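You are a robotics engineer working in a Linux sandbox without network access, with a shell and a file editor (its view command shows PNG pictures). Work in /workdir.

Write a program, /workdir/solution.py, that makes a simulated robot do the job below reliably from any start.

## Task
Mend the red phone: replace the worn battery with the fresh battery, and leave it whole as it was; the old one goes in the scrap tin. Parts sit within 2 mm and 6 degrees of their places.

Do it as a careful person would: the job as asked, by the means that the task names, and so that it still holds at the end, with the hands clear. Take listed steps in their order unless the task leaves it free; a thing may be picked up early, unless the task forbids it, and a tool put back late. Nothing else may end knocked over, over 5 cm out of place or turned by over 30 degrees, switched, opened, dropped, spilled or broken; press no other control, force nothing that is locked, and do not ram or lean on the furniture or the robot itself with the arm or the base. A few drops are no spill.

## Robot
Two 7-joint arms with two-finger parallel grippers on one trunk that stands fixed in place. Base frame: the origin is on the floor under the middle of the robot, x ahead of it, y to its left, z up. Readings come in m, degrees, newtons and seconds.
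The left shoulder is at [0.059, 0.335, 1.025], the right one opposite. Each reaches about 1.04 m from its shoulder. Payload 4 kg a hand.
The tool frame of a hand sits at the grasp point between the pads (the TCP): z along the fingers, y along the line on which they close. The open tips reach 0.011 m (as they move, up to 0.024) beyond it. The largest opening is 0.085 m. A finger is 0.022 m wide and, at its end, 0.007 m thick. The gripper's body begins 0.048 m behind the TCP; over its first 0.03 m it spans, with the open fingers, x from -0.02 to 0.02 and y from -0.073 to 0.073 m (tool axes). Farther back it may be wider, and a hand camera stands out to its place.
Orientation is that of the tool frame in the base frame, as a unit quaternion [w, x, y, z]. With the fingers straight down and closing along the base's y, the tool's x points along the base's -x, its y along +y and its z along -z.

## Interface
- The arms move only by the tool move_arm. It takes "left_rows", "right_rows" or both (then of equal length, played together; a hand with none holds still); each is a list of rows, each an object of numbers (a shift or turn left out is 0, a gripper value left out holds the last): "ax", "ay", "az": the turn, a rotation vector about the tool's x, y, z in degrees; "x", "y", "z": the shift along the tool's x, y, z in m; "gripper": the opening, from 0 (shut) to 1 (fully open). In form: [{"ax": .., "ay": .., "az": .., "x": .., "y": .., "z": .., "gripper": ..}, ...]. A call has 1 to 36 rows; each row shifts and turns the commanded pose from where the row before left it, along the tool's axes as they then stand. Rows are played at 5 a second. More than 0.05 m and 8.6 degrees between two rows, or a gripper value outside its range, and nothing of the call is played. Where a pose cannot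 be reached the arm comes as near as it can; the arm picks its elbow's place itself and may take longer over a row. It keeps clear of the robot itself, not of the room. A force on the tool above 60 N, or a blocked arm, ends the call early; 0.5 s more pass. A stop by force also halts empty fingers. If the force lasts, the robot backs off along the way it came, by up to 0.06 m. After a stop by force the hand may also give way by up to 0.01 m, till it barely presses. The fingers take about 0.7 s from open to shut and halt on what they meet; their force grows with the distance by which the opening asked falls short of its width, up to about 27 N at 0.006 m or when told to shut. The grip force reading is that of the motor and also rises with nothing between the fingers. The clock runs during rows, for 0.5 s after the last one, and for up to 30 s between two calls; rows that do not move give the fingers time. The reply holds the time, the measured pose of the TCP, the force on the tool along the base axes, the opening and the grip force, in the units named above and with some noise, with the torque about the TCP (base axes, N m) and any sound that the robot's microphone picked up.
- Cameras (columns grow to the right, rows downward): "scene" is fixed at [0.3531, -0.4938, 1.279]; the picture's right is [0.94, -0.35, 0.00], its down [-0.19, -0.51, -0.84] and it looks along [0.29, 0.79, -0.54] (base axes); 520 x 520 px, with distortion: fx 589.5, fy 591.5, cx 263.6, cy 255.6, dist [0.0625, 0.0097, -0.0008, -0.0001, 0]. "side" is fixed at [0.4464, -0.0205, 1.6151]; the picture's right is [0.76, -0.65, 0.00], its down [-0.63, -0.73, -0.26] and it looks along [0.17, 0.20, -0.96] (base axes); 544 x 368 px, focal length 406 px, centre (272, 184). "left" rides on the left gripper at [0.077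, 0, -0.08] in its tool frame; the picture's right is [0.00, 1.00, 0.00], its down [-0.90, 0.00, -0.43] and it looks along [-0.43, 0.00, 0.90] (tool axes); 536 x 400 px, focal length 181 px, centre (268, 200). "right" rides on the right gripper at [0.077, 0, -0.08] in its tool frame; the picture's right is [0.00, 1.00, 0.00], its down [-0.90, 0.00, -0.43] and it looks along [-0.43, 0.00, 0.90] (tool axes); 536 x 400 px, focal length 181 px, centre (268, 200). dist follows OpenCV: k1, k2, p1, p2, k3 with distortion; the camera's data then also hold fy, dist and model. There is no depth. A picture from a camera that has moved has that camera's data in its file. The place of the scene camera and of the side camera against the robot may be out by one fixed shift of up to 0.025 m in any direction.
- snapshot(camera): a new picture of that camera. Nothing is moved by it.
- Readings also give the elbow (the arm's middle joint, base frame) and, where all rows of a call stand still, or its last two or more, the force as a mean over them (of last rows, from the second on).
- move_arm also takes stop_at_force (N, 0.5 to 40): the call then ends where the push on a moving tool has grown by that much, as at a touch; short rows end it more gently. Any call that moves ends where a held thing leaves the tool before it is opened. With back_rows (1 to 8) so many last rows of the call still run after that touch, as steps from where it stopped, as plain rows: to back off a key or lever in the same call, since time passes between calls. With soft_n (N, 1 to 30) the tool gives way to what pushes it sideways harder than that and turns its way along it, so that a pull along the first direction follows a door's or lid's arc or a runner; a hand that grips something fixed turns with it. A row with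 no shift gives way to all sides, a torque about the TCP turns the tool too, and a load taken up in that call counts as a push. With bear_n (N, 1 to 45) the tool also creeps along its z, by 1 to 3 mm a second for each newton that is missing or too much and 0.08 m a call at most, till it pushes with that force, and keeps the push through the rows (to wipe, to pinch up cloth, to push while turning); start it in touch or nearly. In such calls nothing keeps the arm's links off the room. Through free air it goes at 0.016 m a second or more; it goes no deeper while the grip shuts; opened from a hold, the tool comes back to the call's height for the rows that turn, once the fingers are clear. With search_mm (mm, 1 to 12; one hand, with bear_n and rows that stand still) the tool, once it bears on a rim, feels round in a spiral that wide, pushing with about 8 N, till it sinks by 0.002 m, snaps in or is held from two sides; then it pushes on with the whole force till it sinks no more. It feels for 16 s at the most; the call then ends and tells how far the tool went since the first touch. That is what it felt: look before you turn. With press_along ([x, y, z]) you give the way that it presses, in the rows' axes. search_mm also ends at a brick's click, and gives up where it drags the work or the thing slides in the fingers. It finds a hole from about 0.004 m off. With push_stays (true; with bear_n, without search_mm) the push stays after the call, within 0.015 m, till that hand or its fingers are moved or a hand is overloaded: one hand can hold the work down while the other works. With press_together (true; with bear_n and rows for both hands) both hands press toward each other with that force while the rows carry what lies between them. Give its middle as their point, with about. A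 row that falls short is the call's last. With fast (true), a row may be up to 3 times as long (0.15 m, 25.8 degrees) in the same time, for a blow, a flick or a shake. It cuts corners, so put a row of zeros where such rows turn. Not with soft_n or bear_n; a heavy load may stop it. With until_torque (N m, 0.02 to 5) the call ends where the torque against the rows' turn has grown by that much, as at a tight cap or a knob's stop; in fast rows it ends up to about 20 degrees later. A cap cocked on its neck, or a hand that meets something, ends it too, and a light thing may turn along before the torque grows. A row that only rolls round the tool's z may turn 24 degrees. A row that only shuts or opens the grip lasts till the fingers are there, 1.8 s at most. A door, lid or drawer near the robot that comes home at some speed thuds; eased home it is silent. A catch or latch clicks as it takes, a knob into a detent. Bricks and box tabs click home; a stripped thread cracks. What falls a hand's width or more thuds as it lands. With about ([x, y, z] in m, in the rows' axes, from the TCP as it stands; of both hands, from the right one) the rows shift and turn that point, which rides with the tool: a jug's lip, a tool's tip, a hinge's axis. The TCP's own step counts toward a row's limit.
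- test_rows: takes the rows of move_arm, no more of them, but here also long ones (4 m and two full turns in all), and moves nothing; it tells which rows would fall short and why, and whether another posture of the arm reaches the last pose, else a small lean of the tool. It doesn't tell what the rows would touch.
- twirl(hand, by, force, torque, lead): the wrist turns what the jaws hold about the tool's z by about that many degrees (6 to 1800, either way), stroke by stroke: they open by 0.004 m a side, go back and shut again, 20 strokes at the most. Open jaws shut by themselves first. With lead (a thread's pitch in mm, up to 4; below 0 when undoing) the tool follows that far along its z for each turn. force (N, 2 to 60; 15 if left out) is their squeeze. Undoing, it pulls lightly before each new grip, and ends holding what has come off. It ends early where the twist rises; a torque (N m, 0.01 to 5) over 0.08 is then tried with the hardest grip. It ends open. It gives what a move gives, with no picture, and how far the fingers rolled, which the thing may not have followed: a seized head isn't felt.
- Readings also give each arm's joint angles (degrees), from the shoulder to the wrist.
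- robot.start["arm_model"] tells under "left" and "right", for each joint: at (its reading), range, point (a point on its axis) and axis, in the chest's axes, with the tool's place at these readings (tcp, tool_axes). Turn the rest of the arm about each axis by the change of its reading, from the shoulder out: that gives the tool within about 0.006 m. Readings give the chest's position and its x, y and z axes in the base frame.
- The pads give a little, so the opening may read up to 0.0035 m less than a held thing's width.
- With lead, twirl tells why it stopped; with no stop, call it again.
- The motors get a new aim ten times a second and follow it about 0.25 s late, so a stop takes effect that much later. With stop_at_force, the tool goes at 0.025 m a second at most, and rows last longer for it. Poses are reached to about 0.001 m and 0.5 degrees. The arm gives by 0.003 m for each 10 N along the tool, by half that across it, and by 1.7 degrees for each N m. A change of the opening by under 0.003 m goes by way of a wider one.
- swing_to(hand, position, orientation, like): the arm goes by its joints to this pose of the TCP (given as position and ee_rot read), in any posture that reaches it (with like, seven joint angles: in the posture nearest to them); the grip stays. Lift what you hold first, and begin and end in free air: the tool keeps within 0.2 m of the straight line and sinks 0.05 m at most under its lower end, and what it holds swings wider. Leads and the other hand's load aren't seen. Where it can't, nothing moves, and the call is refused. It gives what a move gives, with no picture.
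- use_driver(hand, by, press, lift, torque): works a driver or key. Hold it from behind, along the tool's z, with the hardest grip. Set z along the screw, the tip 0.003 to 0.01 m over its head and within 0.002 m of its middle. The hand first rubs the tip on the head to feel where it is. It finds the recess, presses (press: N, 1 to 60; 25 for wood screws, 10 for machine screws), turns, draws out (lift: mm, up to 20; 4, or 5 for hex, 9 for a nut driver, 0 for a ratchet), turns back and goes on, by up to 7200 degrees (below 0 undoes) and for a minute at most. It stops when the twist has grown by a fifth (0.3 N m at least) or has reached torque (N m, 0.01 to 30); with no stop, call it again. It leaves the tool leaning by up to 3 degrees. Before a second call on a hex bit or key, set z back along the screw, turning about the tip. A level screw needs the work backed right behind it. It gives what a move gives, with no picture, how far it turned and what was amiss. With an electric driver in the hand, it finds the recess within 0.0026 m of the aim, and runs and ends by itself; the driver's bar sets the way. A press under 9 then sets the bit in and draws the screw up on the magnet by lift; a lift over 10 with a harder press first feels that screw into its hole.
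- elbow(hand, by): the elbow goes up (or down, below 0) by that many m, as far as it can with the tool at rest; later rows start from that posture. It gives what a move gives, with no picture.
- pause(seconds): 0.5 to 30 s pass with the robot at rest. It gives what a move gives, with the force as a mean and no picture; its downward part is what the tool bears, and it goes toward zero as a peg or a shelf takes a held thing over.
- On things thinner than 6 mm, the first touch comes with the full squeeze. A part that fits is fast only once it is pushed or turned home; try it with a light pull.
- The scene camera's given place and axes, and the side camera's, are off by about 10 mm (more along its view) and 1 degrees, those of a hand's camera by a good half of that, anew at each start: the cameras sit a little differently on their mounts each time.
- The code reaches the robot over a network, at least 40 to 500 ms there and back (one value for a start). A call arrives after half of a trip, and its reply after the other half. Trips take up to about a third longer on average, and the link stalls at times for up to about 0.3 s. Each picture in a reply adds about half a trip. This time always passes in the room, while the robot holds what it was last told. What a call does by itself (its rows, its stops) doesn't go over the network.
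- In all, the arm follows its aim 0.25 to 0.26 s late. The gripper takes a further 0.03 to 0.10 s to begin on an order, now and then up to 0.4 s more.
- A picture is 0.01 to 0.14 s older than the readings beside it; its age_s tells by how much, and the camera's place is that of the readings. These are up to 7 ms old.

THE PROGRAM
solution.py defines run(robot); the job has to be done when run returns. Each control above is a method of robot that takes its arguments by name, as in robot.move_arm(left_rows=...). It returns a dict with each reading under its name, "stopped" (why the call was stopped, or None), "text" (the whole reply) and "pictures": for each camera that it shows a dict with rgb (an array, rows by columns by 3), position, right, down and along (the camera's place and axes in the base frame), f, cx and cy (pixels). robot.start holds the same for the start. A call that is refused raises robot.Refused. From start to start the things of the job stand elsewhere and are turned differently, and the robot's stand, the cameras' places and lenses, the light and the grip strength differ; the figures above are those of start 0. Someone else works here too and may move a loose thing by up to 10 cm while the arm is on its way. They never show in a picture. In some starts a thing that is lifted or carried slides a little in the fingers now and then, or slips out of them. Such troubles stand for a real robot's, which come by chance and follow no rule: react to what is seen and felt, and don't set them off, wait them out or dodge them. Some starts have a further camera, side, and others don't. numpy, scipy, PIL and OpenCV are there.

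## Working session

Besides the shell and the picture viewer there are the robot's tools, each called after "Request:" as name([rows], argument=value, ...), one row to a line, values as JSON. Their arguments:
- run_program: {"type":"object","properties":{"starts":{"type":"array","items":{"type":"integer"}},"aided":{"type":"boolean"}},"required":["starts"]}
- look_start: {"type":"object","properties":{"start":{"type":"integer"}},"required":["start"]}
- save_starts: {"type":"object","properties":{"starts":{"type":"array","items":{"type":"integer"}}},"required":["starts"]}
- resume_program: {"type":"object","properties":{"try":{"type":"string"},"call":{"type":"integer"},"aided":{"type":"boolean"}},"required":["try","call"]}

Start 0 reads:
time_s: 0.0
left_position: [0.4789, 0.2569, 1.0202]
left_ee_rot: [0.0, 0.0, 1.0, 0.0]
left_ft_force: [0.1, 0.4, -0.3]
left_ft_torque: [0.02, 0.0, -0.04]
left_finger_gap: 0.085
left_gripper_force: 0.1
left_joint angles: [-8.8, 19.5, -25.6, 89.8, 8.7, 72.7, 161.8]
left_elbow: [0.1938, 0.3573, 1.4237]
right_position: [0.4498, -0.0958, 1.0412]
right_ee_rot: [0.0, 0.0, 1.0, 0.0]
right_ft_force: [-0.3, 0.5, -0.2]
right_ft_torque: [-0.02, 0.0, 0.01]
right_finger_gap: 0.085
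right_gripper_force: 0.0
right_joint angles: [11.1, 23.4, -29.9, 81.2, 11.7, 78.4, 138.7]
right_elbow: [0.2218, -0.3038, 1.41]
chest position: [0.0001, 0.0001, 1.0248]
chest axes: [[1.0, 0.0, 0.0], [0.0, 1.0, 0.0], [0.0, 0.0, 1.0]]
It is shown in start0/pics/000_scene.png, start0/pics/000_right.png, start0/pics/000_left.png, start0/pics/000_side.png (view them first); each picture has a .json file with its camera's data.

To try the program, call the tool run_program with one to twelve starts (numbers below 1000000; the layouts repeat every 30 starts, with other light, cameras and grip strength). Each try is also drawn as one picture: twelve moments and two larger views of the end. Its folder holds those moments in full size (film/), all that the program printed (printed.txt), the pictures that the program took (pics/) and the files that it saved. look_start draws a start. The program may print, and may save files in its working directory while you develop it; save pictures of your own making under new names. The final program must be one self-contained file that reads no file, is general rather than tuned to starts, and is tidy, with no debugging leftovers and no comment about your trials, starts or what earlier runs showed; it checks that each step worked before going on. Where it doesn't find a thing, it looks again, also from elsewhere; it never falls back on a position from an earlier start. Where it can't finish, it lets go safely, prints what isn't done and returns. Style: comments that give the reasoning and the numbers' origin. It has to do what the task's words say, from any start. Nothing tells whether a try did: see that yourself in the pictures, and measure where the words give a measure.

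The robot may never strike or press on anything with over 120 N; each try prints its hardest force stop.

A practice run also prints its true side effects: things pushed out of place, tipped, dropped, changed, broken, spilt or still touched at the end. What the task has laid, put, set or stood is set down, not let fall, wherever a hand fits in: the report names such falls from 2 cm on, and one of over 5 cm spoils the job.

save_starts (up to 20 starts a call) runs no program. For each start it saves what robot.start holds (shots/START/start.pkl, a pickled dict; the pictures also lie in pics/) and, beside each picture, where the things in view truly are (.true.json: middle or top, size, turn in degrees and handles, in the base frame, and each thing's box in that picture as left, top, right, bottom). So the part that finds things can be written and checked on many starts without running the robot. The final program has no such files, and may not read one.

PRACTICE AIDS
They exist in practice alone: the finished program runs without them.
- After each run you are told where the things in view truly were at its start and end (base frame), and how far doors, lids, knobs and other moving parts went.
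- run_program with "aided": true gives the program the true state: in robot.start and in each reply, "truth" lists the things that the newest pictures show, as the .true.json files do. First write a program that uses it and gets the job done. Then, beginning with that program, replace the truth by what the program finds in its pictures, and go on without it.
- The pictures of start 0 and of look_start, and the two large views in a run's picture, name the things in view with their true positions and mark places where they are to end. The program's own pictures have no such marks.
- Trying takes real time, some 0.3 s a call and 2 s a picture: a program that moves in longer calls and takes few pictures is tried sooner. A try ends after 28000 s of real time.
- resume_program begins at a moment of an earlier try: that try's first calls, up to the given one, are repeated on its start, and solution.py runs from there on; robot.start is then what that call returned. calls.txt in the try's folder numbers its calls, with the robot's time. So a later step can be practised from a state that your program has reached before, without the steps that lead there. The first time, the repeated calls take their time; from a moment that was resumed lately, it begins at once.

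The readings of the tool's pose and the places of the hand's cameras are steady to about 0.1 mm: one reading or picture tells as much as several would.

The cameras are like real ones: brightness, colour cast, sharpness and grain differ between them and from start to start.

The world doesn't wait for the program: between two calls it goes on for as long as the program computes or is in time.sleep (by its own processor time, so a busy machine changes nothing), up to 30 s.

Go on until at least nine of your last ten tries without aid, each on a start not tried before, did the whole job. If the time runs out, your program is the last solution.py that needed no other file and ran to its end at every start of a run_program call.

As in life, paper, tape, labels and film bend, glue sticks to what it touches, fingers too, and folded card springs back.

```bash
cd /workdir; ls -laR . | head -60; for f in start0/pics/*.json; do echo $f; cat $f; echo; done; nproc; free -g; python3 -c "import cv2, scipy, numpy; print(cv2.__version__, scipy.__version__, numpy.__version__)"; python3 --version
```

```text
.:
total 16
drwxr-xr-x  4 agent agent 4096 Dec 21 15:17 .
drwxr-xr-x 22 root  root  4096 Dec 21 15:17 ..
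drwxr-xr-x  2 agent agent 4096 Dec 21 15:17 pics
drwxr-xr-x  3 agent agent 4096 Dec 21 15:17 start0

./pics:
total 8
drwxr-xr-x 2 agent agent 4096 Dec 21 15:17 .
drwxr-xr-x 4 agent agent 4096 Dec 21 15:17 ..

./start0:
total 12
drwxr-xr-x 3 agent agent 4096 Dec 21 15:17 .
drwxr-xr-x 4 agent agent 4096 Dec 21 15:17 ..
drwxr-xr-x 2 agent agent 4096 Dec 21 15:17 pics

./start0/pics:
total 1244
drwxr-xr-x 2 agent agent   4096 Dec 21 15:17 .
drwxr-xr-x 3 agent agent   4096 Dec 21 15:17 ..
-rw-r--r-- 1 agent agent    192 Jan  1  1970 000_left.json
-rw-r--r-- 1 agent agent 282922 Jan  1  1970 000_left.png
-rw-r--r-- 1 agent agent    197 Jan  1  1970 000_right.json
-rw-r--r-- 1 agent agent 264238 Jan  1  1970 000_right.png
-rw-r--r-- 1 agent agent    277 Jan  1  1970 000_scene.json
-rw-r--r-- 1 agent agent 366171 Jan  1  1970 000_scene.png
-rw-r--r-- 1 agent agent    199 Jan  1  1970 000_side.json
-rw-r--r-- 1 agent agent 324896 Jan  1  1970 000_side.png
start0/pics/000_left.json
{"position": [0.4015, 0.256, 1.1], "right": [-0.0011, 1.0, -0.0004], "down": [0.9029, 0.0012, 0.4298], "along": [0.4298, 0.0001, -0.9029], "f": 181.0, "cx": 268.0, "cy": 200.0, "age_s": 0.033}
start0/pics/000_right.json
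{"position": [0.3732, -0.0955, 1.1207], "right": [-0.0014, 1.0, -0.0005], "down": [0.9026, 0.0015, 0.4305], "along": [0.4305, 0.0002, -0.9026], "f": 181.0, "cx": 268.0, "cy": 200.0, "age_s": 0.043}
start0/pics/000_scene.json
{"position": [0.3531, -0.4938, 1.279], "right": [0.9383, -0.3459, 0.0], "down": [-0.1873, -0.5079, -0.8408], "along": [0.2909, 0.7889, -0.5414], "f": 589.5, "cx": 263.6, "cy": 255.6, "fy": 591.5, "dist": [0.0625, 0.0097, -0.0008, -0.0001, 0], "model": "radial", "age_s": 0.047}
start0/pics/000_side.json
{"position": [0.4464, -0.0205, 1.6151], "right": [0.7568, -0.6537, 0.0], "down": [-0.6306, -0.7301, -0.2632], "along": [0.1721, 0.1992, -0.9647], "f": 406.0, "cx": 272.0, "cy": 184.0, "age_s": 0.037}
2
               total        used        free      shared  buff/cache   available
Mem:               3           0           3           0           0           3
Swap:              0           0           0
4.12.0 1.16.1 2.3.5
Python 3.13.15
```

View /workdir/start0/pics/000_scene.png

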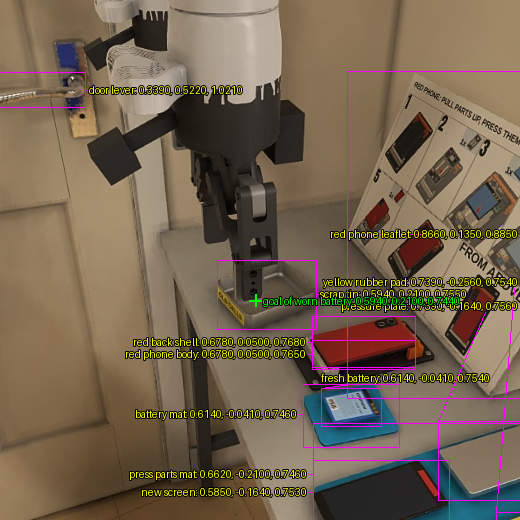

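View /workdir/start0/pics/000_right.png

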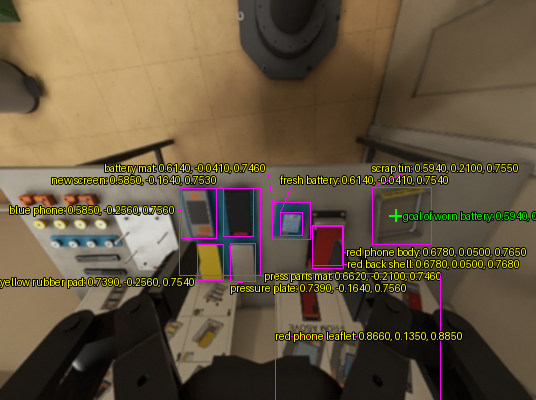

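View /workdir/start0/pics/000_left.png

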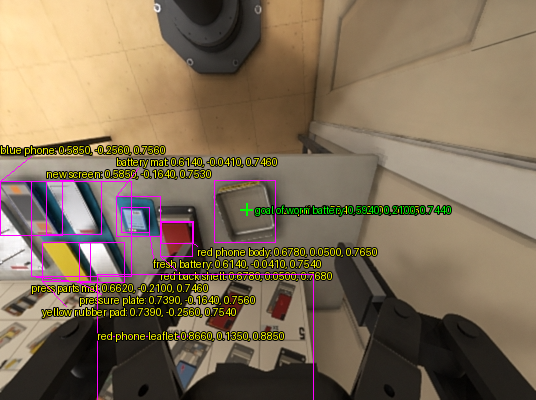

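View /workdir/start0/pics/000_side.png

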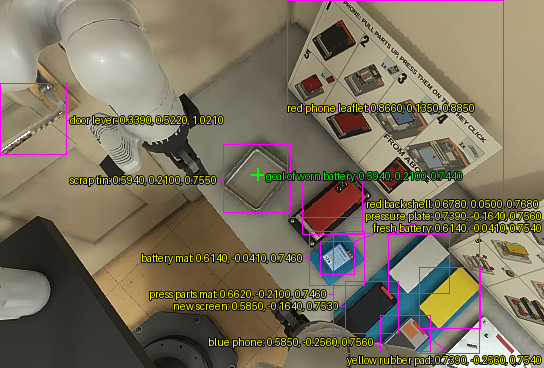

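Request:
save_starts(starts=[0,1,2,3,4,5,6,7,8,9,10,11,12,13,14,15,16,17,18,19])

```text
shots/0: start.pkl, pics/000_scene.true.json, pics/000_right.true.json, pics/000_left.true.json, pics/000_side.true.json
shots/1: start.pkl, pics/000_scene.true.json, pics/000_right.true.json, pics/000_left.true.json, pics/000_side.true.json
shots/2: start.pkl, pics/000_scene.true.json, pics/000_right.true.json, pics/000_left.true.json, pics/000_side.true.json
shots/3: start.pkl, pics/000_scene.true.json, pics/000_right.true.json, pics/000_left.true.json, pics/000_side.true.json
shots/4: start.pkl, pics/000_scene.true.json, pics/000_right.true.json, pics/000_left.true.json, pics/000_side.true.json
shots/5: start.pkl, pics/000_scene.true.json, pics/000_right.true.json, pics/000_left.true.json, pics/000_side.true.json
shots/6: start.pkl, pics/000_scene.true.json, pics/000_right.true.json, pics/000_left.true.json, pics/000_side.true.json
shots/7: start.pkl, pics/000_scene.true.json, pics/000_right.true.json, pics/000_left.true.json, pics/000_side.true.json
shots/8: start.pkl, pics/000_scene.true.json, pics/000_right.true.json, pics/000_left.true.json, pics/000_side.true.json
shots/9: start.pkl, pics/000_scene.true.json, pics/000_right.true.json, pics/000_left.true.json, pics/000_side.true.json
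shots/10: start.pkl, pics/000_scene.true.json, pics/000_right.true.json, pics/000_left.true.json, pics/000_side.true.json
shots/11: start.pkl, pics/000_scene.true.json, pics/000_right.true.json, pics/000_left.true.json, pics/000_side.true.json
shots/12: start.pkl, pics/000_scene.true.json, pics/000_right.true.json, pics/000_left.true.json, pics/000_side.true.json
shots/13: start.pkl, pics/000_scene.true.json, pics/000_right.true.json, pics/000_left.true.json, pics/000_side.true.json
shots/14: start.pkl, pics/000_scene.true.json, pics/000_right.true.json, pics/000_left.true.json, pics/000_side.true.json
shots/15: start.pkl, pics/000_scene.true.json, pics/000_right.true.json, pics/000_left.true.json, pics/000_side.true.json
shots/16: start.pkl, pics/000_scene.true.json, pics/000_right.true.json, pics/000_left.true.json, pics/000_side.true.json
shots/17: start.pkl, pics/000_scene.true.json, pics/000_right.true.json, pics/000_left.true.json, pics/000_side.true.json
shots/18: start.pkl, pics/000_scene.true.json, pics/000_right.true.json, pics/000_left.true.json, pics/000_side.true.json
shots/19: start.pkl, pics/000_scene.true.json, pics/000_right.true.json, pics/000_left.true.json, pics/000_side.true.json
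```

Request:
save_starts(starts=[20,21,22,23,24,25,26,27,28,29])

```text
shots/20: start.pkl, pics/000_scene.true.json, pics/000_right.true.json, pics/000_left.true.json, pics/000_side.true.json
shots/21: start.pkl, pics/000_scene.true.json, pics/000_right.true.json, pics/000_left.true.json, pics/000_side.true.json
shots/22: start.pkl, pics/000_scene.true.json, pics/000_right.true.json, pics/000_left.true.json, pics/000_side.true.json
shots/23: start.pkl, pics/000_scene.true.json, pics/000_right.true.json, pics/000_left.true.json, pics/000_side.true.json
shots/24: start.pkl, pics/000_scene.true.json, pics/000_right.true.json, pics/000_left.true.json, pics/000_side.true.json
shots/25: start.pkl, pics/000_scene.true.json, pics/000_right.true.json, pics/000_left.true.json, pics/000_side.true.json
shots/26: start.pkl, pics/000_scene.true.json, pics/000_right.true.json, pics/000_left.true.json, pics/000_side.true.json
shots/27: start.pkl, pics/000_scene.true.json, pics/000_right.true.json, pics/000_left.true.json, pics/000_side.true.json
shots/28: start.pkl, pics/000_scene.true.json, pics/000_right.true.json, pics/000_left.true.json, pics/000_side.true.json
shots/29: start.pkl, pics/000_scene.true.json, pics/000_right.true.json, pics/000_left.true.json, pics/000_side.true.json
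```

```bash
cd /workdir; ls -R shots/0; cat shots/0/pics/000_right.true.json; echo; python3 -c "
import pickle
d=pickle.load(open('shots/0/start.pkl','rb'))
for k,v in d.items():
    if k=='pictures':
        for c,p in v.items(): print(c,{a:(b if a!='rgb' else b.shape) for a,b in p.items()})
    else: print(k,repr(v))
"
```

```text
shots/0:
pics
start.pkl

shots/0/pics:
000_left.json
000_left.png
000_left.true.json
000_right.json
000_right.png
000_right.true.json
000_scene.json
000_scene.png
000_scene.true.json
000_side.json
000_side.png
000_side.true.json
{"time_s": 0.0, "things": [{"name": "red phone body", "centre": [0.678, 0.05, 0.765], "size": [0.058, 0.13, 0.009], "yaw": -90.0, "tilt": 0, "foot_top_z": [0.76, 0.769], "box": [312, 225, 342, 265]}, {"name": "fresh battery", "centre": [0.614, -0.041, 0.754], "size": [0.045, 0.06, 0.005], "yaw": -96.0, "tilt": 0, "foot_top_z": [0.752, 0.757], "box": [280, 212, 302, 235]}, {"name": "red back shell", "centre": [0.678, 0.05, 0.768], "size": [0.058, 0.13, 0.008], "yaw": -90.0, "tilt": 0, "foot_top_z": [0.764, 0.771], "box": [312, 226, 343, 268]}, {"name": "tin", "top": [0.594, 0.21, 0.744], "size": [0.099, 0.119], "yaw": -79.0}, {"name": "scrap tin", "centre": [0.594, 0.21, 0.755], "size": [0.105, 0.125, 0.03], "yaw": -79.0, "tilt": 0, "foot_top_z": [0.74, 0.77], "box": [372, 187, 431, 244]}, {"name": "door lever", "centre": [0.339, 0.522, 1.021], "handles": [[0.308, 0.444, 1.022]], "moves": "turns", "axis": [0.0, -1.0, 0.0], "pivot": [0.378, 0.502, 1.02], "now": -0.0, "shut_open": [0.0, 40.0]}, {"name": "new screen", "centre": [0.585, -0.164, 0.753], "size": [0.058, 0.13, 0.002], "yaw": -90.0, "tilt": 0, "foot_top_z": [0.752, 0.754], "box": [223, 188, 253, 236]}, {"name": "battery mat", "centre": [0.614, -0.041, 0.746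], "size": [0.08, 0.1, 0.012], "yaw": -96.0, "tilt": 0, "foot_top_z": [0.74, 0.752], "box": [272, 202, 310, 239]}, {"name": "blue phone", "centre": [0.585, -0.256, 0.756], "size": [0.058, 0.13, 0.008], "yaw": -90.0, "tilt": 0, "foot_top_z": [0.752, 0.76], "box": [181, 188, 216, 238]}, {"name": "press parts mat", "centre": [0.662, -0.21, 0.746], "size": [0.176, 0.272, 0.012], "yaw": -90.0, "tilt": 0, "foot_top_z": [0.74, 0.752], "box": [179, 188, 260, 275]}, {"name": "pressure plate", "centre": [0.739, -0.164, 0.756], "size": [0.058, 0.13, 0.008], "yaw": -90.0, "tilt": 0, "foot_top_z": [0.752, 0.76], "box": [230, 243, 255, 281]}, {"name": "red phone leaflet", "centre": [0.866, 0.135, 0.885], "size": [0.42, 0.136, 0.29], "yaw": -92.0, "tilt": 0, "foot_top_z": [0.74, 1.03], "box": [275, 273, 440, 400]}, {"name": "yellow rubber pad", "centre": [0.739, -0.256, 0.754], "size": [0.058, 0.13, 0.005], "yaw": -90.0, "tilt": 0, "foot_top_z": [0.752, 0.757], "box": [197, 244, 223, 280]}]}
stopped None
text 'time_s: 0.0\nleft_position: [0.4789, 0.2569, 1.0202]\nleft_ee_rot: [0.0, 0.0, 1.0, 0.0]\nleft_ft_force: [0.1, 0.4, -0.3]\nleft_ft_torque: [0.02, 0.0, -0.04]\nleft_finger_gap: 0.085\nleft_gripper_force: 0.1\nleft_joint angles: [-8.8, 19.5, -25.6, 89.8, 8.7, 72.7, 161.8]\nleft_elbow: [0.1938, 0.3573, 1.4237]\nright_position: [0.4498, -0.0958, 1.0412]\nright_ee_rot: [0.0, 0.0, 1.0, 0.0]\nright_ft_force: [-0.3, 0.5, -0.2]\nright_ft_torque: [-0.02, 0.0, 0.01]\nright_finger_gap: 0.085\nright_gripper_force: 0.0\nright_joint angles: [11.1, 23.4, -29.9, 81.2, 11.7, 78.4, 138.7]\nright_elbow: [0.2218, -0.3038, 1.41]\nchest position: [0.0001, 0.0001, 1.0248]\nchest axes: [[1.0, 0.0, 0.0], [0.0, 1.0, 0.0], [0.0, 0.0, 1.0]]'
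time_s 0.0
left_position [0.4789, 0.2569, 1.0202]
left_ee_rot [0.0, 0.0, 1.0, 0.0]
left_ft_force [0.1, 0.4, -0.3]
left_ft_torque [0.02, 0.0, -0.04]
left_finger_gap 0.085
left_gripper_force 0.1
left_joint angles [-8.8, 19.5, -25.6, 89.8, 8.7, 72.7, 161.8]
left_elbow [0.1938, 0.3573, 1.4237]
right_position [0.4498, -0.0958, 1.0412]
right_ee_rot [0.0, 0.0, 1.0, 0.0]
right_ft_force [-0.3, 0.5, -0.2]
right_ft_torque [-0.02, 0.0, 0.01]
right_finger_gap 0.085
right_gripper_force 0.0
right_joint angles [11.1, 23.4, -29.9, 81.2, 11.7, 78.4, 138.7]
right_elbow [0.2218, -0.3038, 1.41]
chest position [0.0001, 0.0001, 1.0248]
chest axes [[1.0, 0.0, 0.0], [0.0, 1.0, 0.0], [0.0, 0.0, 1.0]]
scene {'position': array([ 0.3531, -0.4938,  1.279 ]), 'right': array([ 0.9383, -0.3459,  0.    ]), 'down': array([-0.1873, -0.5079, -0.8408]), 'along': array([ 0.2909,  0.7889, -0.5414]), 'f': 589.5, 'cx': 263.6, 'cy': 255.6, 'fy': 591.5, 'dist': array([ 0.0625,  0.0097, -0.0008, -0.0001,  0.    ]), 'model': 'radial', 'age_s': 0.047, 'rgb': (520, 520, 3)}
right {'position': array([ 0.3732, -0.0955,  1.1207]), 'right': array([-1.4e-03,  1.0e+00, -5.0e-04]), 'down': array([0.9026, 0.0015, 0.4305]), 'along': array([ 4.305e-01,  2.000e-04, -9.026e-01]), 'f': 181.0, 'cx': 268.0, 'cy': 200.0, 'age_s': 0.043, 'rgb': (400, 536, 3)}
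left {'position': array([0.4015, 0.256 , 1.1   ]), 'right': array([-1.1e-03,  1.0e+00, -4.0e-04]), 'down': array([0.9029, 0.0012, 0.4298]), 'along': array([ 4.298e-01,  1.000e-04, -9.029e-01]), 'f': 181.0, 'cx': 268.0, 'cy': 200.0, 'age_s': 0.033, 'rgb': (400, 536, 3)}
side {'position': array([ 0.4464, -0.0205,  1.6151]), 'right': array([ 0.7568, -0.6537,  0.    ]), 'down': array([-0.6306, -0.7301, -0.2632]), 'along': array([ 0.1721,  0.1992, -0.9647]), 'f': 406.0, 'cx': 272.0, 'cy': 184.0, 'age_s': 0.037, 'rgb': (368, 544, 3)}
arm_model {'left': {'at': [-8.78, 19.5, -25.63, 89.76, 8.7, 72.72, 161.84], 'range': [[-175.0, 175.0], [-126.0, 126.0], [-175.0, 175.0], [2.0, 145.0], [-175.0, 175.0], [-117.0, 117.0], [-175.0, 175.0]], 'point': [[0.06, 0.33, -0.1284], [0.0592, 0.3353, 0.0], [0.1276, 0.3523, 0.1983], [0.1953, 0.357, 0.3975], [0.3828, 0.2889, 0.3365], [0.4788, 0.2572, 0.3051], [0.4788, 0.257, 0.1376]], 'axis': [[0.0, 0.0, -1.0], [-0.1526, 0.9883, 0.0], [0.3299, 0.051, 0.9426], [0.2653, 0.9533, -0.1444], [0.9073, -0.2975, -0.2971], [0.3116, 0.9502, 0.0], [-0.0001, 0.0001, -1.0]], 'slides': [False, False, False, False, False, False, False], 'tcp': [0.4787, 0.2571, -0.0044], 'tool_axes': [[-1.0, -0.0001, 0.0001], [-0.0001, 1.0, 0.0001], [-0.0001, 0.0001, -1.0]]}, 'right': {'at': [11.14, 23.41, -29.89, 81.18, 11.67, 78.45, 138.7], 'range': [[-175.0, 175.0], [-126.0, 126.0], [-175.0, 175.0], [2.0, 145.0], [-175.0, 175.0], [-117.0, 117.0], [-175.0, 175.0]], 'point': [[0.06, -0.33, -0.1284], [0.061, -0.3353, 0.0], [0.1443, -0.3254, 0.1931], [0.2223, -0.3044, 0.3874], [0.3718, -0.1647, 0.347], [0.4497, -0.096, 0.3259], [0.4496, -0.0959, 0.1584]], 'axis': [[0.0, 0.0, 1.0], [-0.1932, 0.9812, 0.0], [-0.3898, -0.0768, -0.9177], [-0.6163, 0.7622, 0.198], [-0.736, -0.6469, 0.1997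], [-0.6602, 0.7511, -0.0002], [-0.0006, -0.0002, 1.0]], 'slides': [False, False, False, False, False, False, False], 'tcp': [0.4497, -0.0958, 0.0164], 'tool_axes': [[-1.0, -0.0002, -0.0006], [-0.0002, 1.0, 0.0002], [0.0006, 0.0002, -1.0]]}}
```

```bash
cd /workdir; cat > /tmp/t.py <<'E'
import json,glob,pickle
for s in range(30):
    T={}
    for f in glob.glob(f'shots/{s}/pics/*.true.json'):
        for t in json.load(open(f))['things']: T[t['name']]=t
    d=pickle.load(open(f'shots/{s}/start.pkl','rb'))
    print(s, d['left_position'], d['right_position'], d['chest position'], [k for k in d if k in('side','scene')])
    for n in ['red phone body','fresh battery','scrap tin','red phone leaflet']:
        if n in T: print('    ',n,T[n]['centre'],T[n]['size'],T[n]['yaw'])
    print('    ',[n for n in T if n not in ['red phone body','fresh battery','scrap tin','red phone leaflet','tin','red back shell','battery mat']])
E
python3 /tmp/t.py
python3 - <<'E'
from PIL import Image
import numpy as np
for c,(w,h) in [('side',(544,368)),('scene',(520,520))]:
  for k in range(0,30,12):
    im=Image.new('RGB',(w*4,h*3))
    for i in range(12):
        if k+i<30: im.paste(Image.open(f'shots/{k+i}/pics/000_{c}.png').resize((w,h)),((i%4)*w,(i//4)*h))
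    im.save(f'/tmp/m_{c}_{k}.png')
E
```

```text
0 [0.4789, 0.2569, 1.0202] [0.4498, -0.0958, 1.0412] [0.0001, 0.0001, 1.0248] []
     red phone body [0.678, 0.05, 0.765] [0.058, 0.13, 0.009] -90.0
     fresh battery [0.614, -0.041, 0.754] [0.045, 0.06, 0.005] -96.0
     scrap tin [0.594, 0.21, 0.755] [0.105, 0.125, 0.03] -79.0
     red phone leaflet [0.866, 0.135, 0.885] [0.42, 0.136, 0.29] -92.0
     ['door lever', 'new screen', 'blue phone', 'press parts mat', 'pressure plate', 'yellow rubber pad']
1 [0.5509, 0.4106, 0.982] [0.5311, -0.1145, 1.0249] [-0.0, -0.0001, 1.0247] []
     red phone body [0.678, 0.15, 0.765] [0.058, 0.13, 0.009] -90.0
     fresh battery [0.724, 0.05, 0.754] [0.045, 0.06, 0.005] -88.0
     scrap tin [0.61, 0.263, 0.755] [0.105, 0.125, 0.03] -77.0
     red phone leaflet [0.878, 0.317, 0.885] [0.42, 0.136, 0.29] -91.0
     ['blue phone', 'new screen', 'door lever', 'press parts mat', 'yellow rubber pad', 'pressure plate', 'screen press leaflet']
2 [0.5093, 0.3655, 1.054] [0.442, -0.127, 1.0615] [-0.0001, 0.0001, 1.0248] []
     red phone body [0.678, 0.1, 0.765] [0.058, 0.13, 0.009] -90.0
     fresh battery [0.636, -0.009, 0.754] [0.045, 0.06, 0.005] -83.0
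     scrap tin [0.682, 0.232, 0.755] [0.105, 0.125, 0.03] -102.0
     red phone leaflet [0.866, 0.255, 0.885] [0.42, 0.136, 0.29] -92.0
     ['door lever', 'new screen', 'blue phone', 'press parts mat', 'pressure plate', 'yellow rubber pad']
3 [0.5497, 0.419, 1.0212] [0.3754, -0.0253, 1.067] [0.0, 0.0, 1.0248] []
     red phone body [0.678, 0.2, 0.765] [0.058, 0.13, 0.009] -90.0
     fresh battery [0.706, 0.106, 0.754] [0.045, 0.06, 0.005] -102.0
     scrap tin [0.63, 0.363, 0.755] [0.105, 0.125, 0.03] -95.0
     red phone leaflet [0.861, 0.304, 0.885] [0.42, 0.136, 0.29] -92.0
     ['door lever', 'new screen', 'blue phone', 'press parts mat']
4 [0.4675, 0.2774, 1.039] [0.4569, -0.052, 1.0004] [0.0001, -0.0001, 1.0249] []
     red phone body [0.728, 0.15, 0.765] [0.058, 0.13, 0.009] -90.0
     fresh battery [0.722, 0.051, 0.754] [0.045, 0.06, 0.005] -98.0
     scrap tin [0.739, 0.32, 0.755] [0.105, 0.125, 0.03] -117.0
     ['new screen', 'blue phone', 'door lever', 'press parts mat', 'pressure plate', 'yellow rubber pad']
5 [0.4491, 0.3062, 1.0532] [0.5309, -0.1162, 1.0071] [-0.0, 0.0001, 1.0248] []
     red phone body [0.678, 0.15, 0.765] [0.058, 0.13, 0.009] -90.0
     fresh battery [0.627, 0.053, 0.754] [0.045, 0.06, 0.005] -94.0
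     scrap tin [0.661, 0.31, 0.755] [0.105, 0.125, 0.03] -100.0
     ['blue phone', 'new screen', 'press parts mat', 'yellow rubber pad', 'pressure plate', 'door lever', 'screen press leaflet']
6 [0.5004, 0.378, 1.0637] [0.5278, -0.1277, 1.0095] [0.0, 0.0, 1.0248] []
     red phone body [0.678, 0.1, 0.765] [0.058, 0.13, 0.009] -90.0
     fresh battery [0.715, 0.005, 0.754] [0.045, 0.06, 0.005] -101.0
     scrap tin [0.699, 0.254, 0.755] [0.105, 0.125, 0.03] -101.0
     ['door lever', 'new screen', 'blue phone', 'press parts mat', 'pressure plate', 'yellow rubber pad', 'screen press leaflet']
7 [0.5474, 0.4324, 1.0008] [0.4539, -0.0743, 1.0304] [-0.0001, 0.0001, 1.0249] []
     red phone body [0.678, 0.2, 0.765] [0.058, 0.13, 0.009] -90.0
     fresh battery [0.63, 0.104, 0.754] [0.045, 0.06, 0.005] -99.0
     scrap tin [0.655, 0.325, 0.755] [0.105, 0.125, 0.03] -69.0
     red phone leaflet [0.862, 0.266, 0.885] [0.42, 0.136, 0.29] -93.0
     ['blue phone', 'new screen', 'door lever', 'press parts mat', 'yellow rubber pad', 'pressure plate']
8 [0.577, 0.4165, 1.0124] [0.4497, -0.0956, 1.0566] [-0.0001, 0.0001, 1.0249] []
     red phone body [0.678, 0.1, 0.765] [0.058, 0.13, 0.009] -90.0
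     fresh battery [0.671, 0.003, 0.754] [0.045, 0.06, 0.005] -90.0
     scrap tin [0.632, 0.215, 0.755] [0.105, 0.125, 0.03] -81.0
     red phone leaflet [0.867, 0.159, 0.885] [0.42, 0.136, 0.29] -92.0
     ['door lever', 'new screen', 'blue phone', 'press parts mat', 'pressure plate', 'yellow rubber pad']
9 [0.453, 0.2999, 1.0875] [0.3738, -0.043, 1.0615] [0.0, 0.0001, 1.0248] []
     red phone body [0.728, 0.15, 0.765] [0.058, 0.13, 0.009] -90.0
     fresh battery [0.691, 0.048, 0.754] [0.045, 0.06, 0.005] -99.0
     scrap tin [0.673, 0.312, 0.755] [0.105, 0.125, 0.03] -64.0
     ['door lever', 'new screen', 'blue phone']
10 [0.4732, 0.2672, 1.0894] [0.4355, -0.1477, 1.0874] [0.0001, -0.0001, 1.0248] []
     red phone body [0.678, 0.1, 0.765] [0.058, 0.13, 0.009] -90.0
     fresh battery [0.683, 0.003, 0.754] [0.045, 0.06, 0.005] -88.0
     scrap tin [0.67, 0.27, 0.755] [0.105, 0.125, 0.03] -120.0
     ['door lever', 'new screen', 'blue phone', 'press parts mat']
11 [0.4117, 0.205, 1.0787] [0.5284, -0.1267, 1.026] [0.0001, 0.0, 1.0247] []
     red phone body [0.678, 0.05, 0.765] [0.058, 0.13, 0.009] -90.0
     fresh battery [0.657, -0.061, 0.754] [0.045, 0.06, 0.005] -93.0
     scrap tin [0.648, 0.165, 0.755] [0.105, 0.125, 0.03] -97.0
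     red phone leaflet [0.848, 0.139, 0.885] [0.42, 0.136, 0.29] -90.0
     ['new screen', 'blue phone', 'press parts mat', 'door lever', 'pressure plate', 'yellow rubber pad']
12 [0.4688, 0.2749, 1.0696] [0.5306, -0.1164, 1.0159] [-0.0001, -0.0002, 1.0247] []
     red phone body [0.678, 0.1, 0.765] [0.058, 0.13, 0.009] -90.0
     fresh battery [0.736, 0.003, 0.754] [0.045, 0.06, 0.005] -88.0
     scrap tin [0.662, 0.274, 0.755] [0.105, 0.125, 0.03] -93.0
     red phone leaflet [0.855, 0.291, 0.885] [0.42, 0.136, 0.29] -89.0
     ['new screen', 'blue phone', 'press parts mat', 'door lever', 'pressure plate', 'yellow rubber pad', 'screen press leaflet']
13 [0.4538, 0.2988, 1.0326] [0.5173, -0.1665, 0.9903] [0.0001, 0.0, 1.0249] []
     red phone body [0.678, 0.1, 0.765] [0.058, 0.13, 0.009] -90.0
     fresh battery [0.66, 0.003, 0.754] [0.045, 0.06, 0.005] -82.0
     scrap tin [0.633, 0.271, 0.755] [0.105, 0.125, 0.03] -100.0
     red phone leaflet [0.857, 0.252, 0.885] [0.42, 0.136, 0.29] -88.0
     ['blue phone', 'new screen', 'press parts mat', 'door lever', 'yellow rubber pad', 'pressure plate', 'screen press leaflet']
14 [0.4595, 0.2907, 1.0388] [0.373, -0.0491, 1.0305] [-0.0001, 0.0, 1.0248] []
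     red phone body [0.678, 0.15, 0.765] [0.058, 0.13, 0.009] -90.0
     fresh battery [0.665, 0.042, 0.754] [0.045, 0.06, 0.005] -88.0
     scrap tin [0.615, 0.275, 0.755] [0.105, 0.125, 0.03] -94.0
     red phone leaflet [0.861, 0.235, 0.885] [0.42, 0.136, 0.29] -87.0
     ['new screen', 'door lever', 'blue phone', 'press parts mat']
15 [0.5219, 0.3476, 1.0411] [0.5248, -0.1401, 1.0346] [-0.0, -0.0002, 1.0247] []
     red phone body [0.678, 0.1, 0.765] [0.058, 0.13, 0.009] -90.0
     fresh battery [0.617, -0.001, 0.754] [0.045, 0.06, 0.005] -88.0
     scrap tin [0.708, 0.253, 0.755] [0.105, 0.125, 0.03] -110.0
     red phone leaflet [0.873, 0.169, 0.885] [0.42, 0.136, 0.29] -92.0
     ['new screen', 'door lever', 'blue phone', 'press parts mat', 'pressure plate', 'yellow rubber pad', 'screen press leaflet']
16 [0.5378, 0.3897, 0.994] [0.5249, -0.1394, 0.9823] [-0.0, -0.0001, 1.0248] []
     red phone body [0.678, 0.1, 0.765] [0.058, 0.13, 0.009] -90.0
     fresh battery [0.626, -0.009, 0.754] [0.045, 0.06, 0.005] -85.0
     scrap tin [0.619, 0.215, 0.755] [0.105, 0.125, 0.03] -73.0
     red phone leaflet [0.861, 0.199, 0.885] [0.42, 0.136, 0.29] -93.0
     ['new screen', 'blue phone', 'door lever', 'press parts mat', 'pressure plate', 'yellow rubber pad', 'screen press leaflet']
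17 [0.5131, 0.3602, 1.0391] [0.4534, -0.0758, 1.0631] [-0.0, 0.0001, 1.0246] []
     red phone body [0.728, 0.2, 0.765] [0.058, 0.13, 0.009] -90.0
     fresh battery [0.749, 0.113, 0.754] [0.045, 0.06, 0.005] -93.0
     scrap tin [0.684, 0.306, 0.755] [0.105, 0.125, 0.03] -91.0
     red phone leaflet [0.912, 0.299, 0.885] [0.42, 0.136, 0.29] -93.0
     ['door lever', 'blue phone', 'new screen', 'press parts mat']
18 [0.5262, 0.3415, 0.9962] [0.5221, -0.1505, 1.0266] [0.0, -0.0002, 1.0247] []
     red phone body [0.678, 0.1, 0.765] [0.058, 0.13, 0.009] -90.0
     fresh battery [0.617, 0.007, 0.754] [0.045, 0.06, 0.005] -96.0
     scrap tin [0.695, 0.243, 0.755] [0.105, 0.125, 0.03] -112.0
     red phone leaflet [0.87, 0.189, 0.885] [0.42, 0.136, 0.29] -89.0
     ['new screen', 'blue phone', 'door lever', 'press parts mat', 'pressure plate', 'yellow rubber pad', 'screen press leaflet']
19 [0.4796, 0.2556, 1.0118] [0.4538, -0.0732, 1.0494] [0.0002, 0.0, 1.0248] []
     red phone body [0.678, 0.1, 0.765] [0.058, 0.13, 0.009] -90.0
     fresh battery [0.642, 0.002, 0.754] [0.045, 0.06, 0.005] -100.0
     scrap tin [0.649, 0.259, 0.755] [0.105, 0.125, 0.03] -71.0
     red phone leaflet [0.878, 0.215, 0.885] [0.42, 0.136, 0.29] -89.0
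     ['new screen', 'door lever', 'blue phone', 'press parts mat', 'pressure plate', 'yellow rubber pad']
20 [0.4961, 0.2223, 1.0583] [0.4266, -0.1718, 1.0771] [-0.0001, -0.0001, 1.0248] []
     red phone body [0.678, 0.05, 0.765] [0.058, 0.13, 0.009] -90.0
     fresh battery [0.695, -0.043, 0.754] [0.045, 0.06, 0.005] -85.0
     scrap tin [0.707, 0.199, 0.755] [0.105, 0.125, 0.03] -76.0
     red phone leaflet [0.878, 0.212, 0.885] [0.42, 0.136, 0.29] -91.0
     ['door lever', 'new screen', 'blue phone', 'press parts mat', 'pressure plate']
21 [0.5451, 0.3102, 0.989] [0.4372, -0.1419, 1.0479] [-0.0, 0.0001, 1.0247] []
     red phone body [0.678, 0.1, 0.765] [0.058, 0.13, 0.009] -90.0
     fresh battery [0.647, -0.01, 0.754] [0.045, 0.06, 0.005] -93.0
     scrap tin [0.654, 0.247, 0.755] [0.105, 0.125, 0.03] -87.0
     red phone leaflet [0.868, 0.188, 0.885] [0.42, 0.136, 0.29] -88.0
     ['new screen', 'blue phone', 'door lever', 'press parts mat', 'pressure plate', 'yellow rubber pad']
22 [0.4864, 0.2422, 1.027] [0.4375, -0.1411, 1.0795] [0.0002, 0.0001, 1.0247] []
     red phone body [0.678, 0.1, 0.765] [0.058, 0.13, 0.009] -90.0
     fresh battery [0.673, -0.007, 0.754] [0.045, 0.06, 0.005] -80.0
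     scrap tin [0.68, 0.257, 0.755] [0.105, 0.125, 0.03] -63.0
     red phone leaflet [0.864, 0.222, 0.885] [0.42, 0.136, 0.29] -89.0
     ['new screen', 'door lever', 'blue phone', 'press parts mat', 'pressure plate', 'yellow rubber pad']
23 [0.5525, 0.4005, 0.9873] [0.4473, -0.106, 1.0751] [-0.0, 0.0002, 1.0248] []
     red phone body [0.678, 0.1, 0.765] [0.058, 0.13, 0.009] -90.0
     fresh battery [0.729, -0.011, 0.754] [0.045, 0.06, 0.005] -87.0
     scrap tin [0.677, 0.278, 0.755] [0.105, 0.125, 0.03] -121.0
     red phone leaflet [0.876, 0.154, 0.885] [0.42, 0.136, 0.29] -90.0
     ['new screen', 'blue phone', 'press parts mat', 'pressure plate', 'yellow rubber pad']
24 [0.4919, 0.3224, 1.0381] [0.5202, -0.1576, 1.0189] [-0.0001, 0.0001, 1.0247] []
     red phone body [0.678, 0.1, 0.765] [0.058, 0.13, 0.009] -90.0
     fresh battery [0.623, 0.002, 0.754] [0.045, 0.06, 0.005] -75.0
     scrap tin [0.661, 0.266, 0.755] [0.105, 0.125, 0.03] -120.0
     red phone leaflet [0.87, 0.183, 0.885] [0.42, 0.136, 0.29] -91.0
     ['blue phone', 'new screen', 'door lever', 'press parts mat', 'pressure plate', 'yellow rubber pad', 'screen press leaflet']
25 [0.4796, 0.2558, 1.0142] [0.4402, -0.1328, 1.0676] [0.0001, -0.0, 1.0245] []
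     red phone body [0.678, 0.1, 0.765] [0.058, 0.13, 0.009] -90.0
     fresh battery [0.678, 0.014, 0.754] [0.045, 0.06, 0.005] -91.0
     scrap tin [0.69, 0.258, 0.755] [0.105, 0.125, 0.03] -82.0
     red phone leaflet [0.862, 0.246, 0.885] [0.42, 0.136, 0.29] -88.0
     ['new screen', 'blue phone', 'press parts mat', 'pressure plate', 'yellow rubber pad']
26 [0.5026, 0.4394, 0.9961] [0.5385, -0.0746, 1.0107] [-0.0002, -0.0002, 1.0249] []
     red phone body [0.678, 0.15, 0.765] [0.058, 0.13, 0.009] -90.0
     fresh battery [0.691, 0.045, 0.754] [0.045, 0.06, 0.005] -82.0
     scrap tin [0.71, 0.298, 0.755] [0.105, 0.125, 0.03] -85.0
     ['new screen', 'blue phone', 'press parts mat', 'pressure plate', 'yellow rubber pad', 'screen press leaflet']
27 [0.452, 0.3024, 1.0335] [0.5259, -0.1351, 0.9989] [0.0001, 0.0001, 1.0248] []
     red phone body [0.728, 0.15, 0.765] [0.058, 0.13, 0.009] -90.0
     fresh battery [0.654, 0.053, 0.754] [0.045, 0.06, 0.005] -91.0
     scrap tin [0.656, 0.313, 0.755] [0.105, 0.125, 0.03] -81.0
     ['blue phone', 'new screen', 'press parts mat', 'yellow rubber pad', 'pressure plate']
28 [0.5197, 0.3503, 1.0147] [0.5329, -0.1067, 1.0145] [0.0001, 0.0, 1.0247] []
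     red phone body [0.728, 0.15, 0.765] [0.058, 0.13, 0.009] -90.0
     fresh battery [0.717, 0.055, 0.754] [0.045, 0.06, 0.005] -104.0
     scrap tin [0.747, 0.298, 0.755] [0.105, 0.125, 0.03] -96.0
     red phone leaflet [0.923, 0.304, 0.885] [0.42, 0.136, 0.29] -91.0
     ['blue phone', 'new screen', 'press parts mat', 'pressure plate', 'yellow rubber pad']
29 [0.5204, 0.35, 1.0351] [0.5105, -0.1858, 1.0314] [-0.0, 0.0001, 1.0247] []
     red phone body [0.678, 0.05, 0.765] [0.058, 0.13, 0.009] -90.0
     fresh battery [0.654, -0.047, 0.754] [0.045, 0.06, 0.005] -75.0
     scrap tin [0.659, 0.22, 0.755] [0.105, 0.125, 0.03] -69.0
     red phone leaflet [0.867, 0.127, 0.885] [0.42, 0.136, 0.29] -92.0
     ['door lever', 'new screen', 'blue phone', 'press parts mat', 'pressure plate', 'yellow rubber pad']
```

View /tmp/m_scene_0.png

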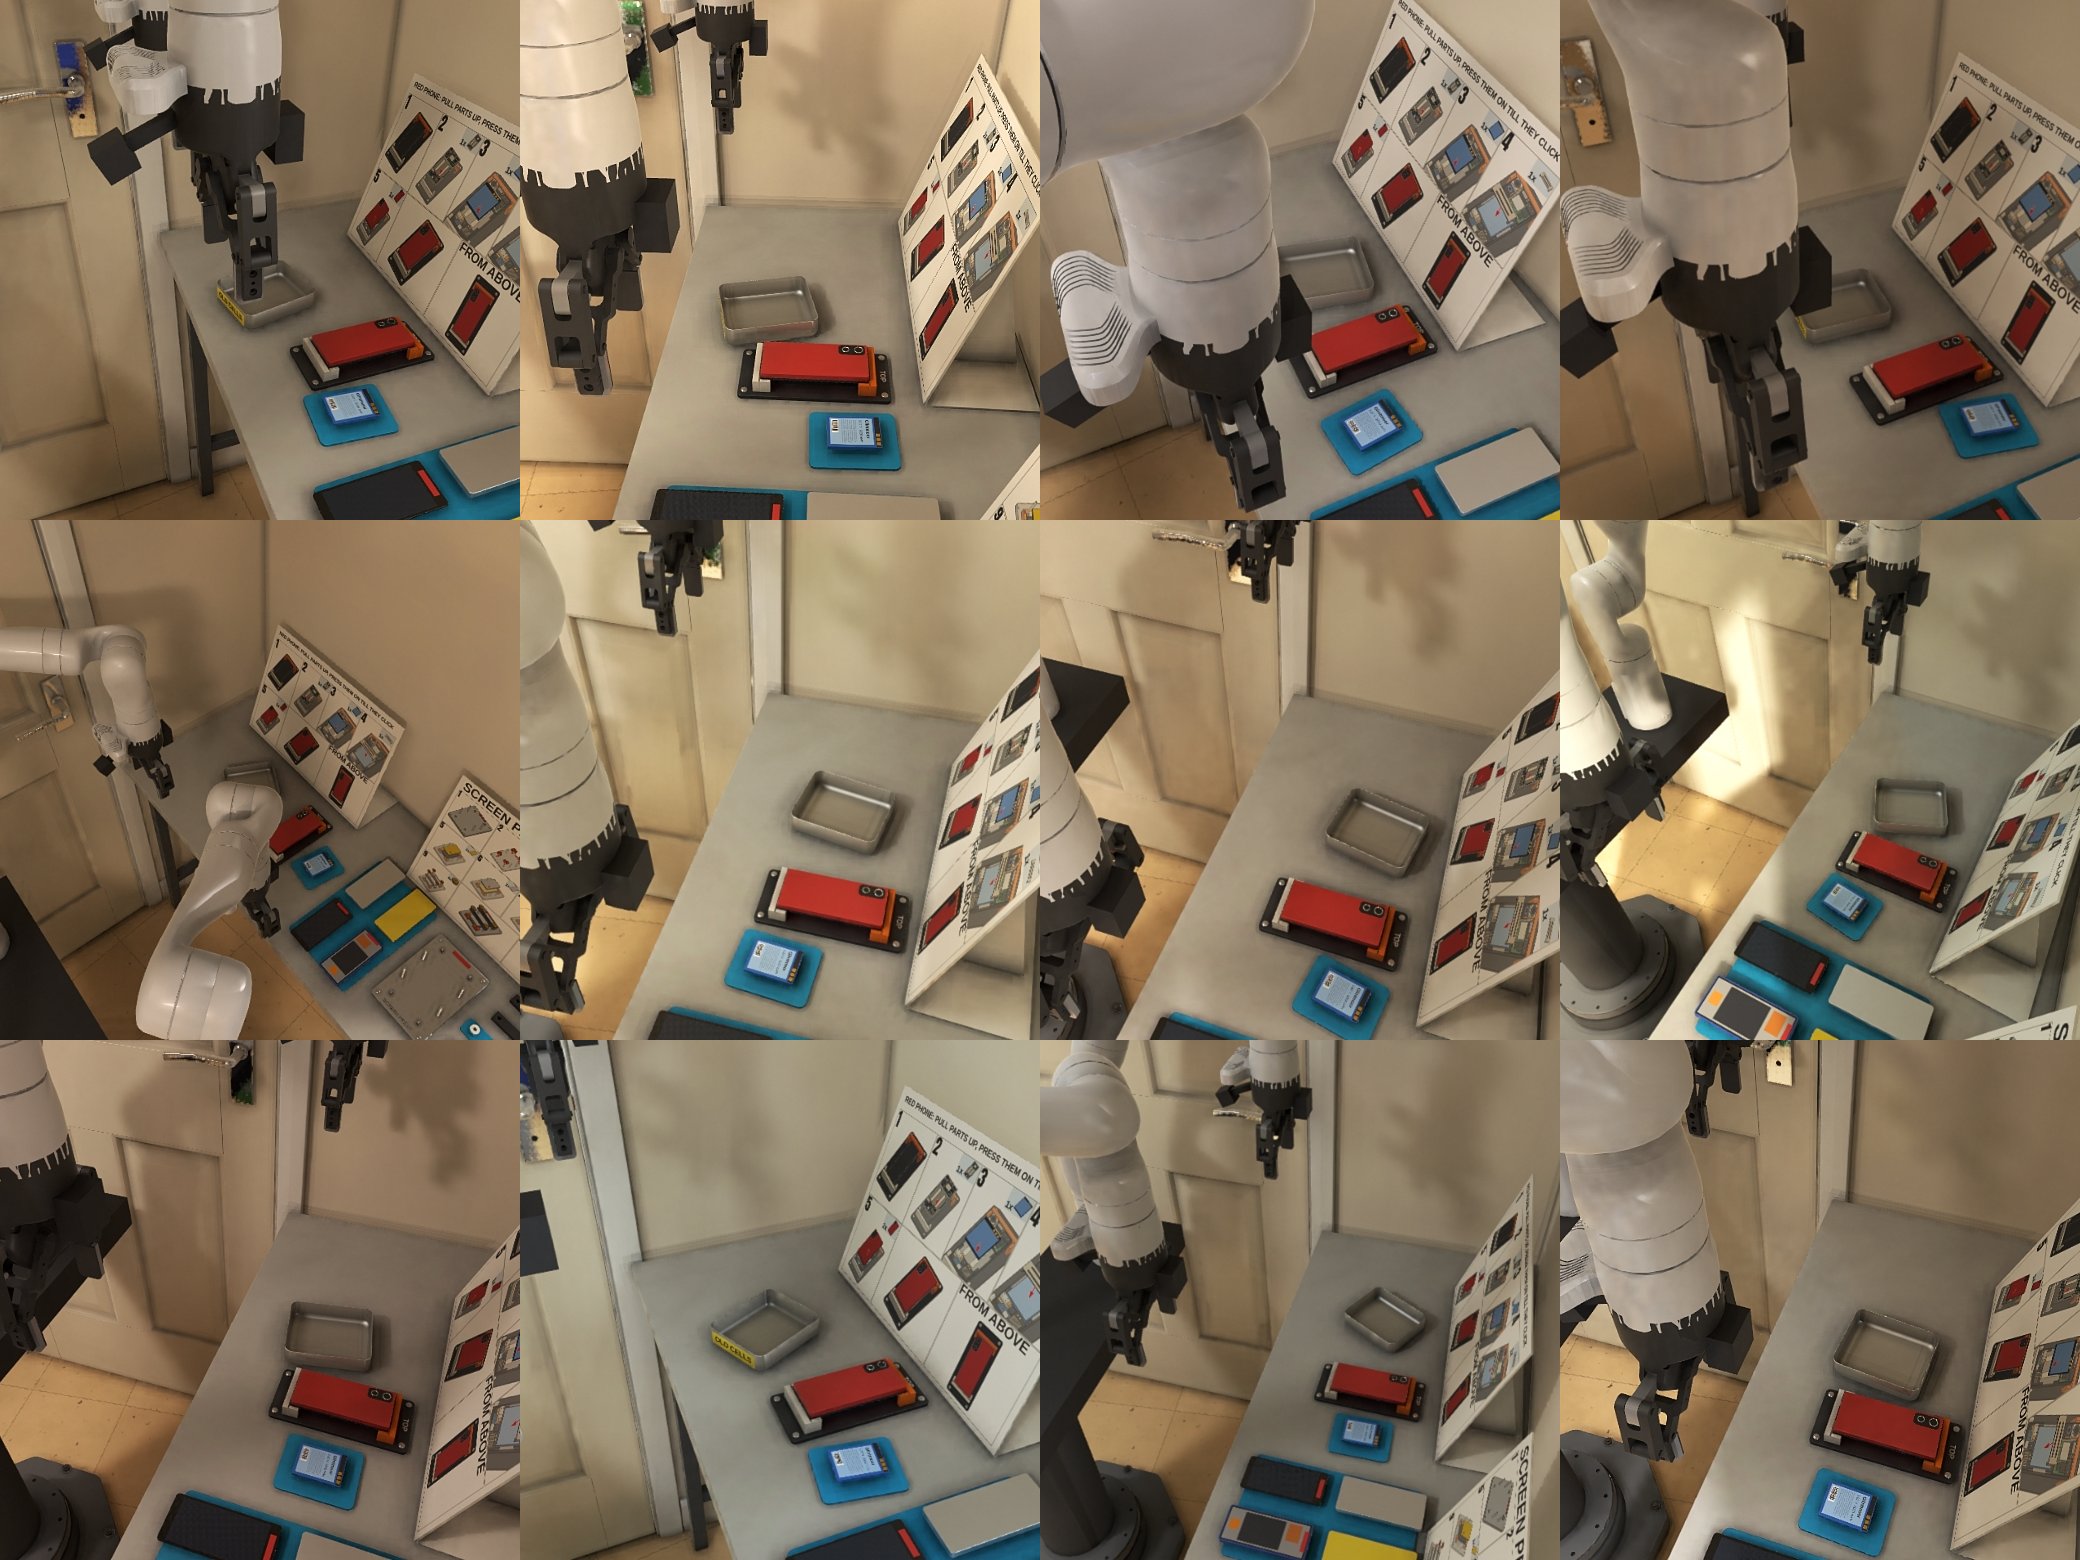

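```bash
cd /workdir; python3 - <<'E'
import pickle,numpy as np,cv2,json,glob
def proj(p,X):
    d=X-p['position']; z=d@p['along']; x=d@p['right']/z; y=d@p['down']/z
    if 'dist' in p:
        k1,k2,p1,p2,k3=p['dist']; r2=x*x+y*y; g=1+k1*r2+k2*r2*r2+k3*r2**3
        x,y=x*g+2*p1*x*y+p2*(r2+2*x*x), y*g+p1*(r2+2*y*y)+2*p2*x*y
    return p['f']*x+p['cx'], p.get('fy',p['f'])*y+p['cy']
for s in range(30):
    d=pickle.load(open(f'shots/{s}/start.pkl','rb'))
    print(s,[(c,d[c]['rgb'].shape[:2],round(d[c]['f']),np.round(d[c]['position'],2).tolist()) for c in ('scene','side') if c in d], d['left']['f'],d['right']['f'], 'dist' in d['left'], d['left']['rgb'].shape)
E
```

```text
Traceback (most recent call last):
  File "<stdin>", line 10, in <module>
KeyError: 'left'
```

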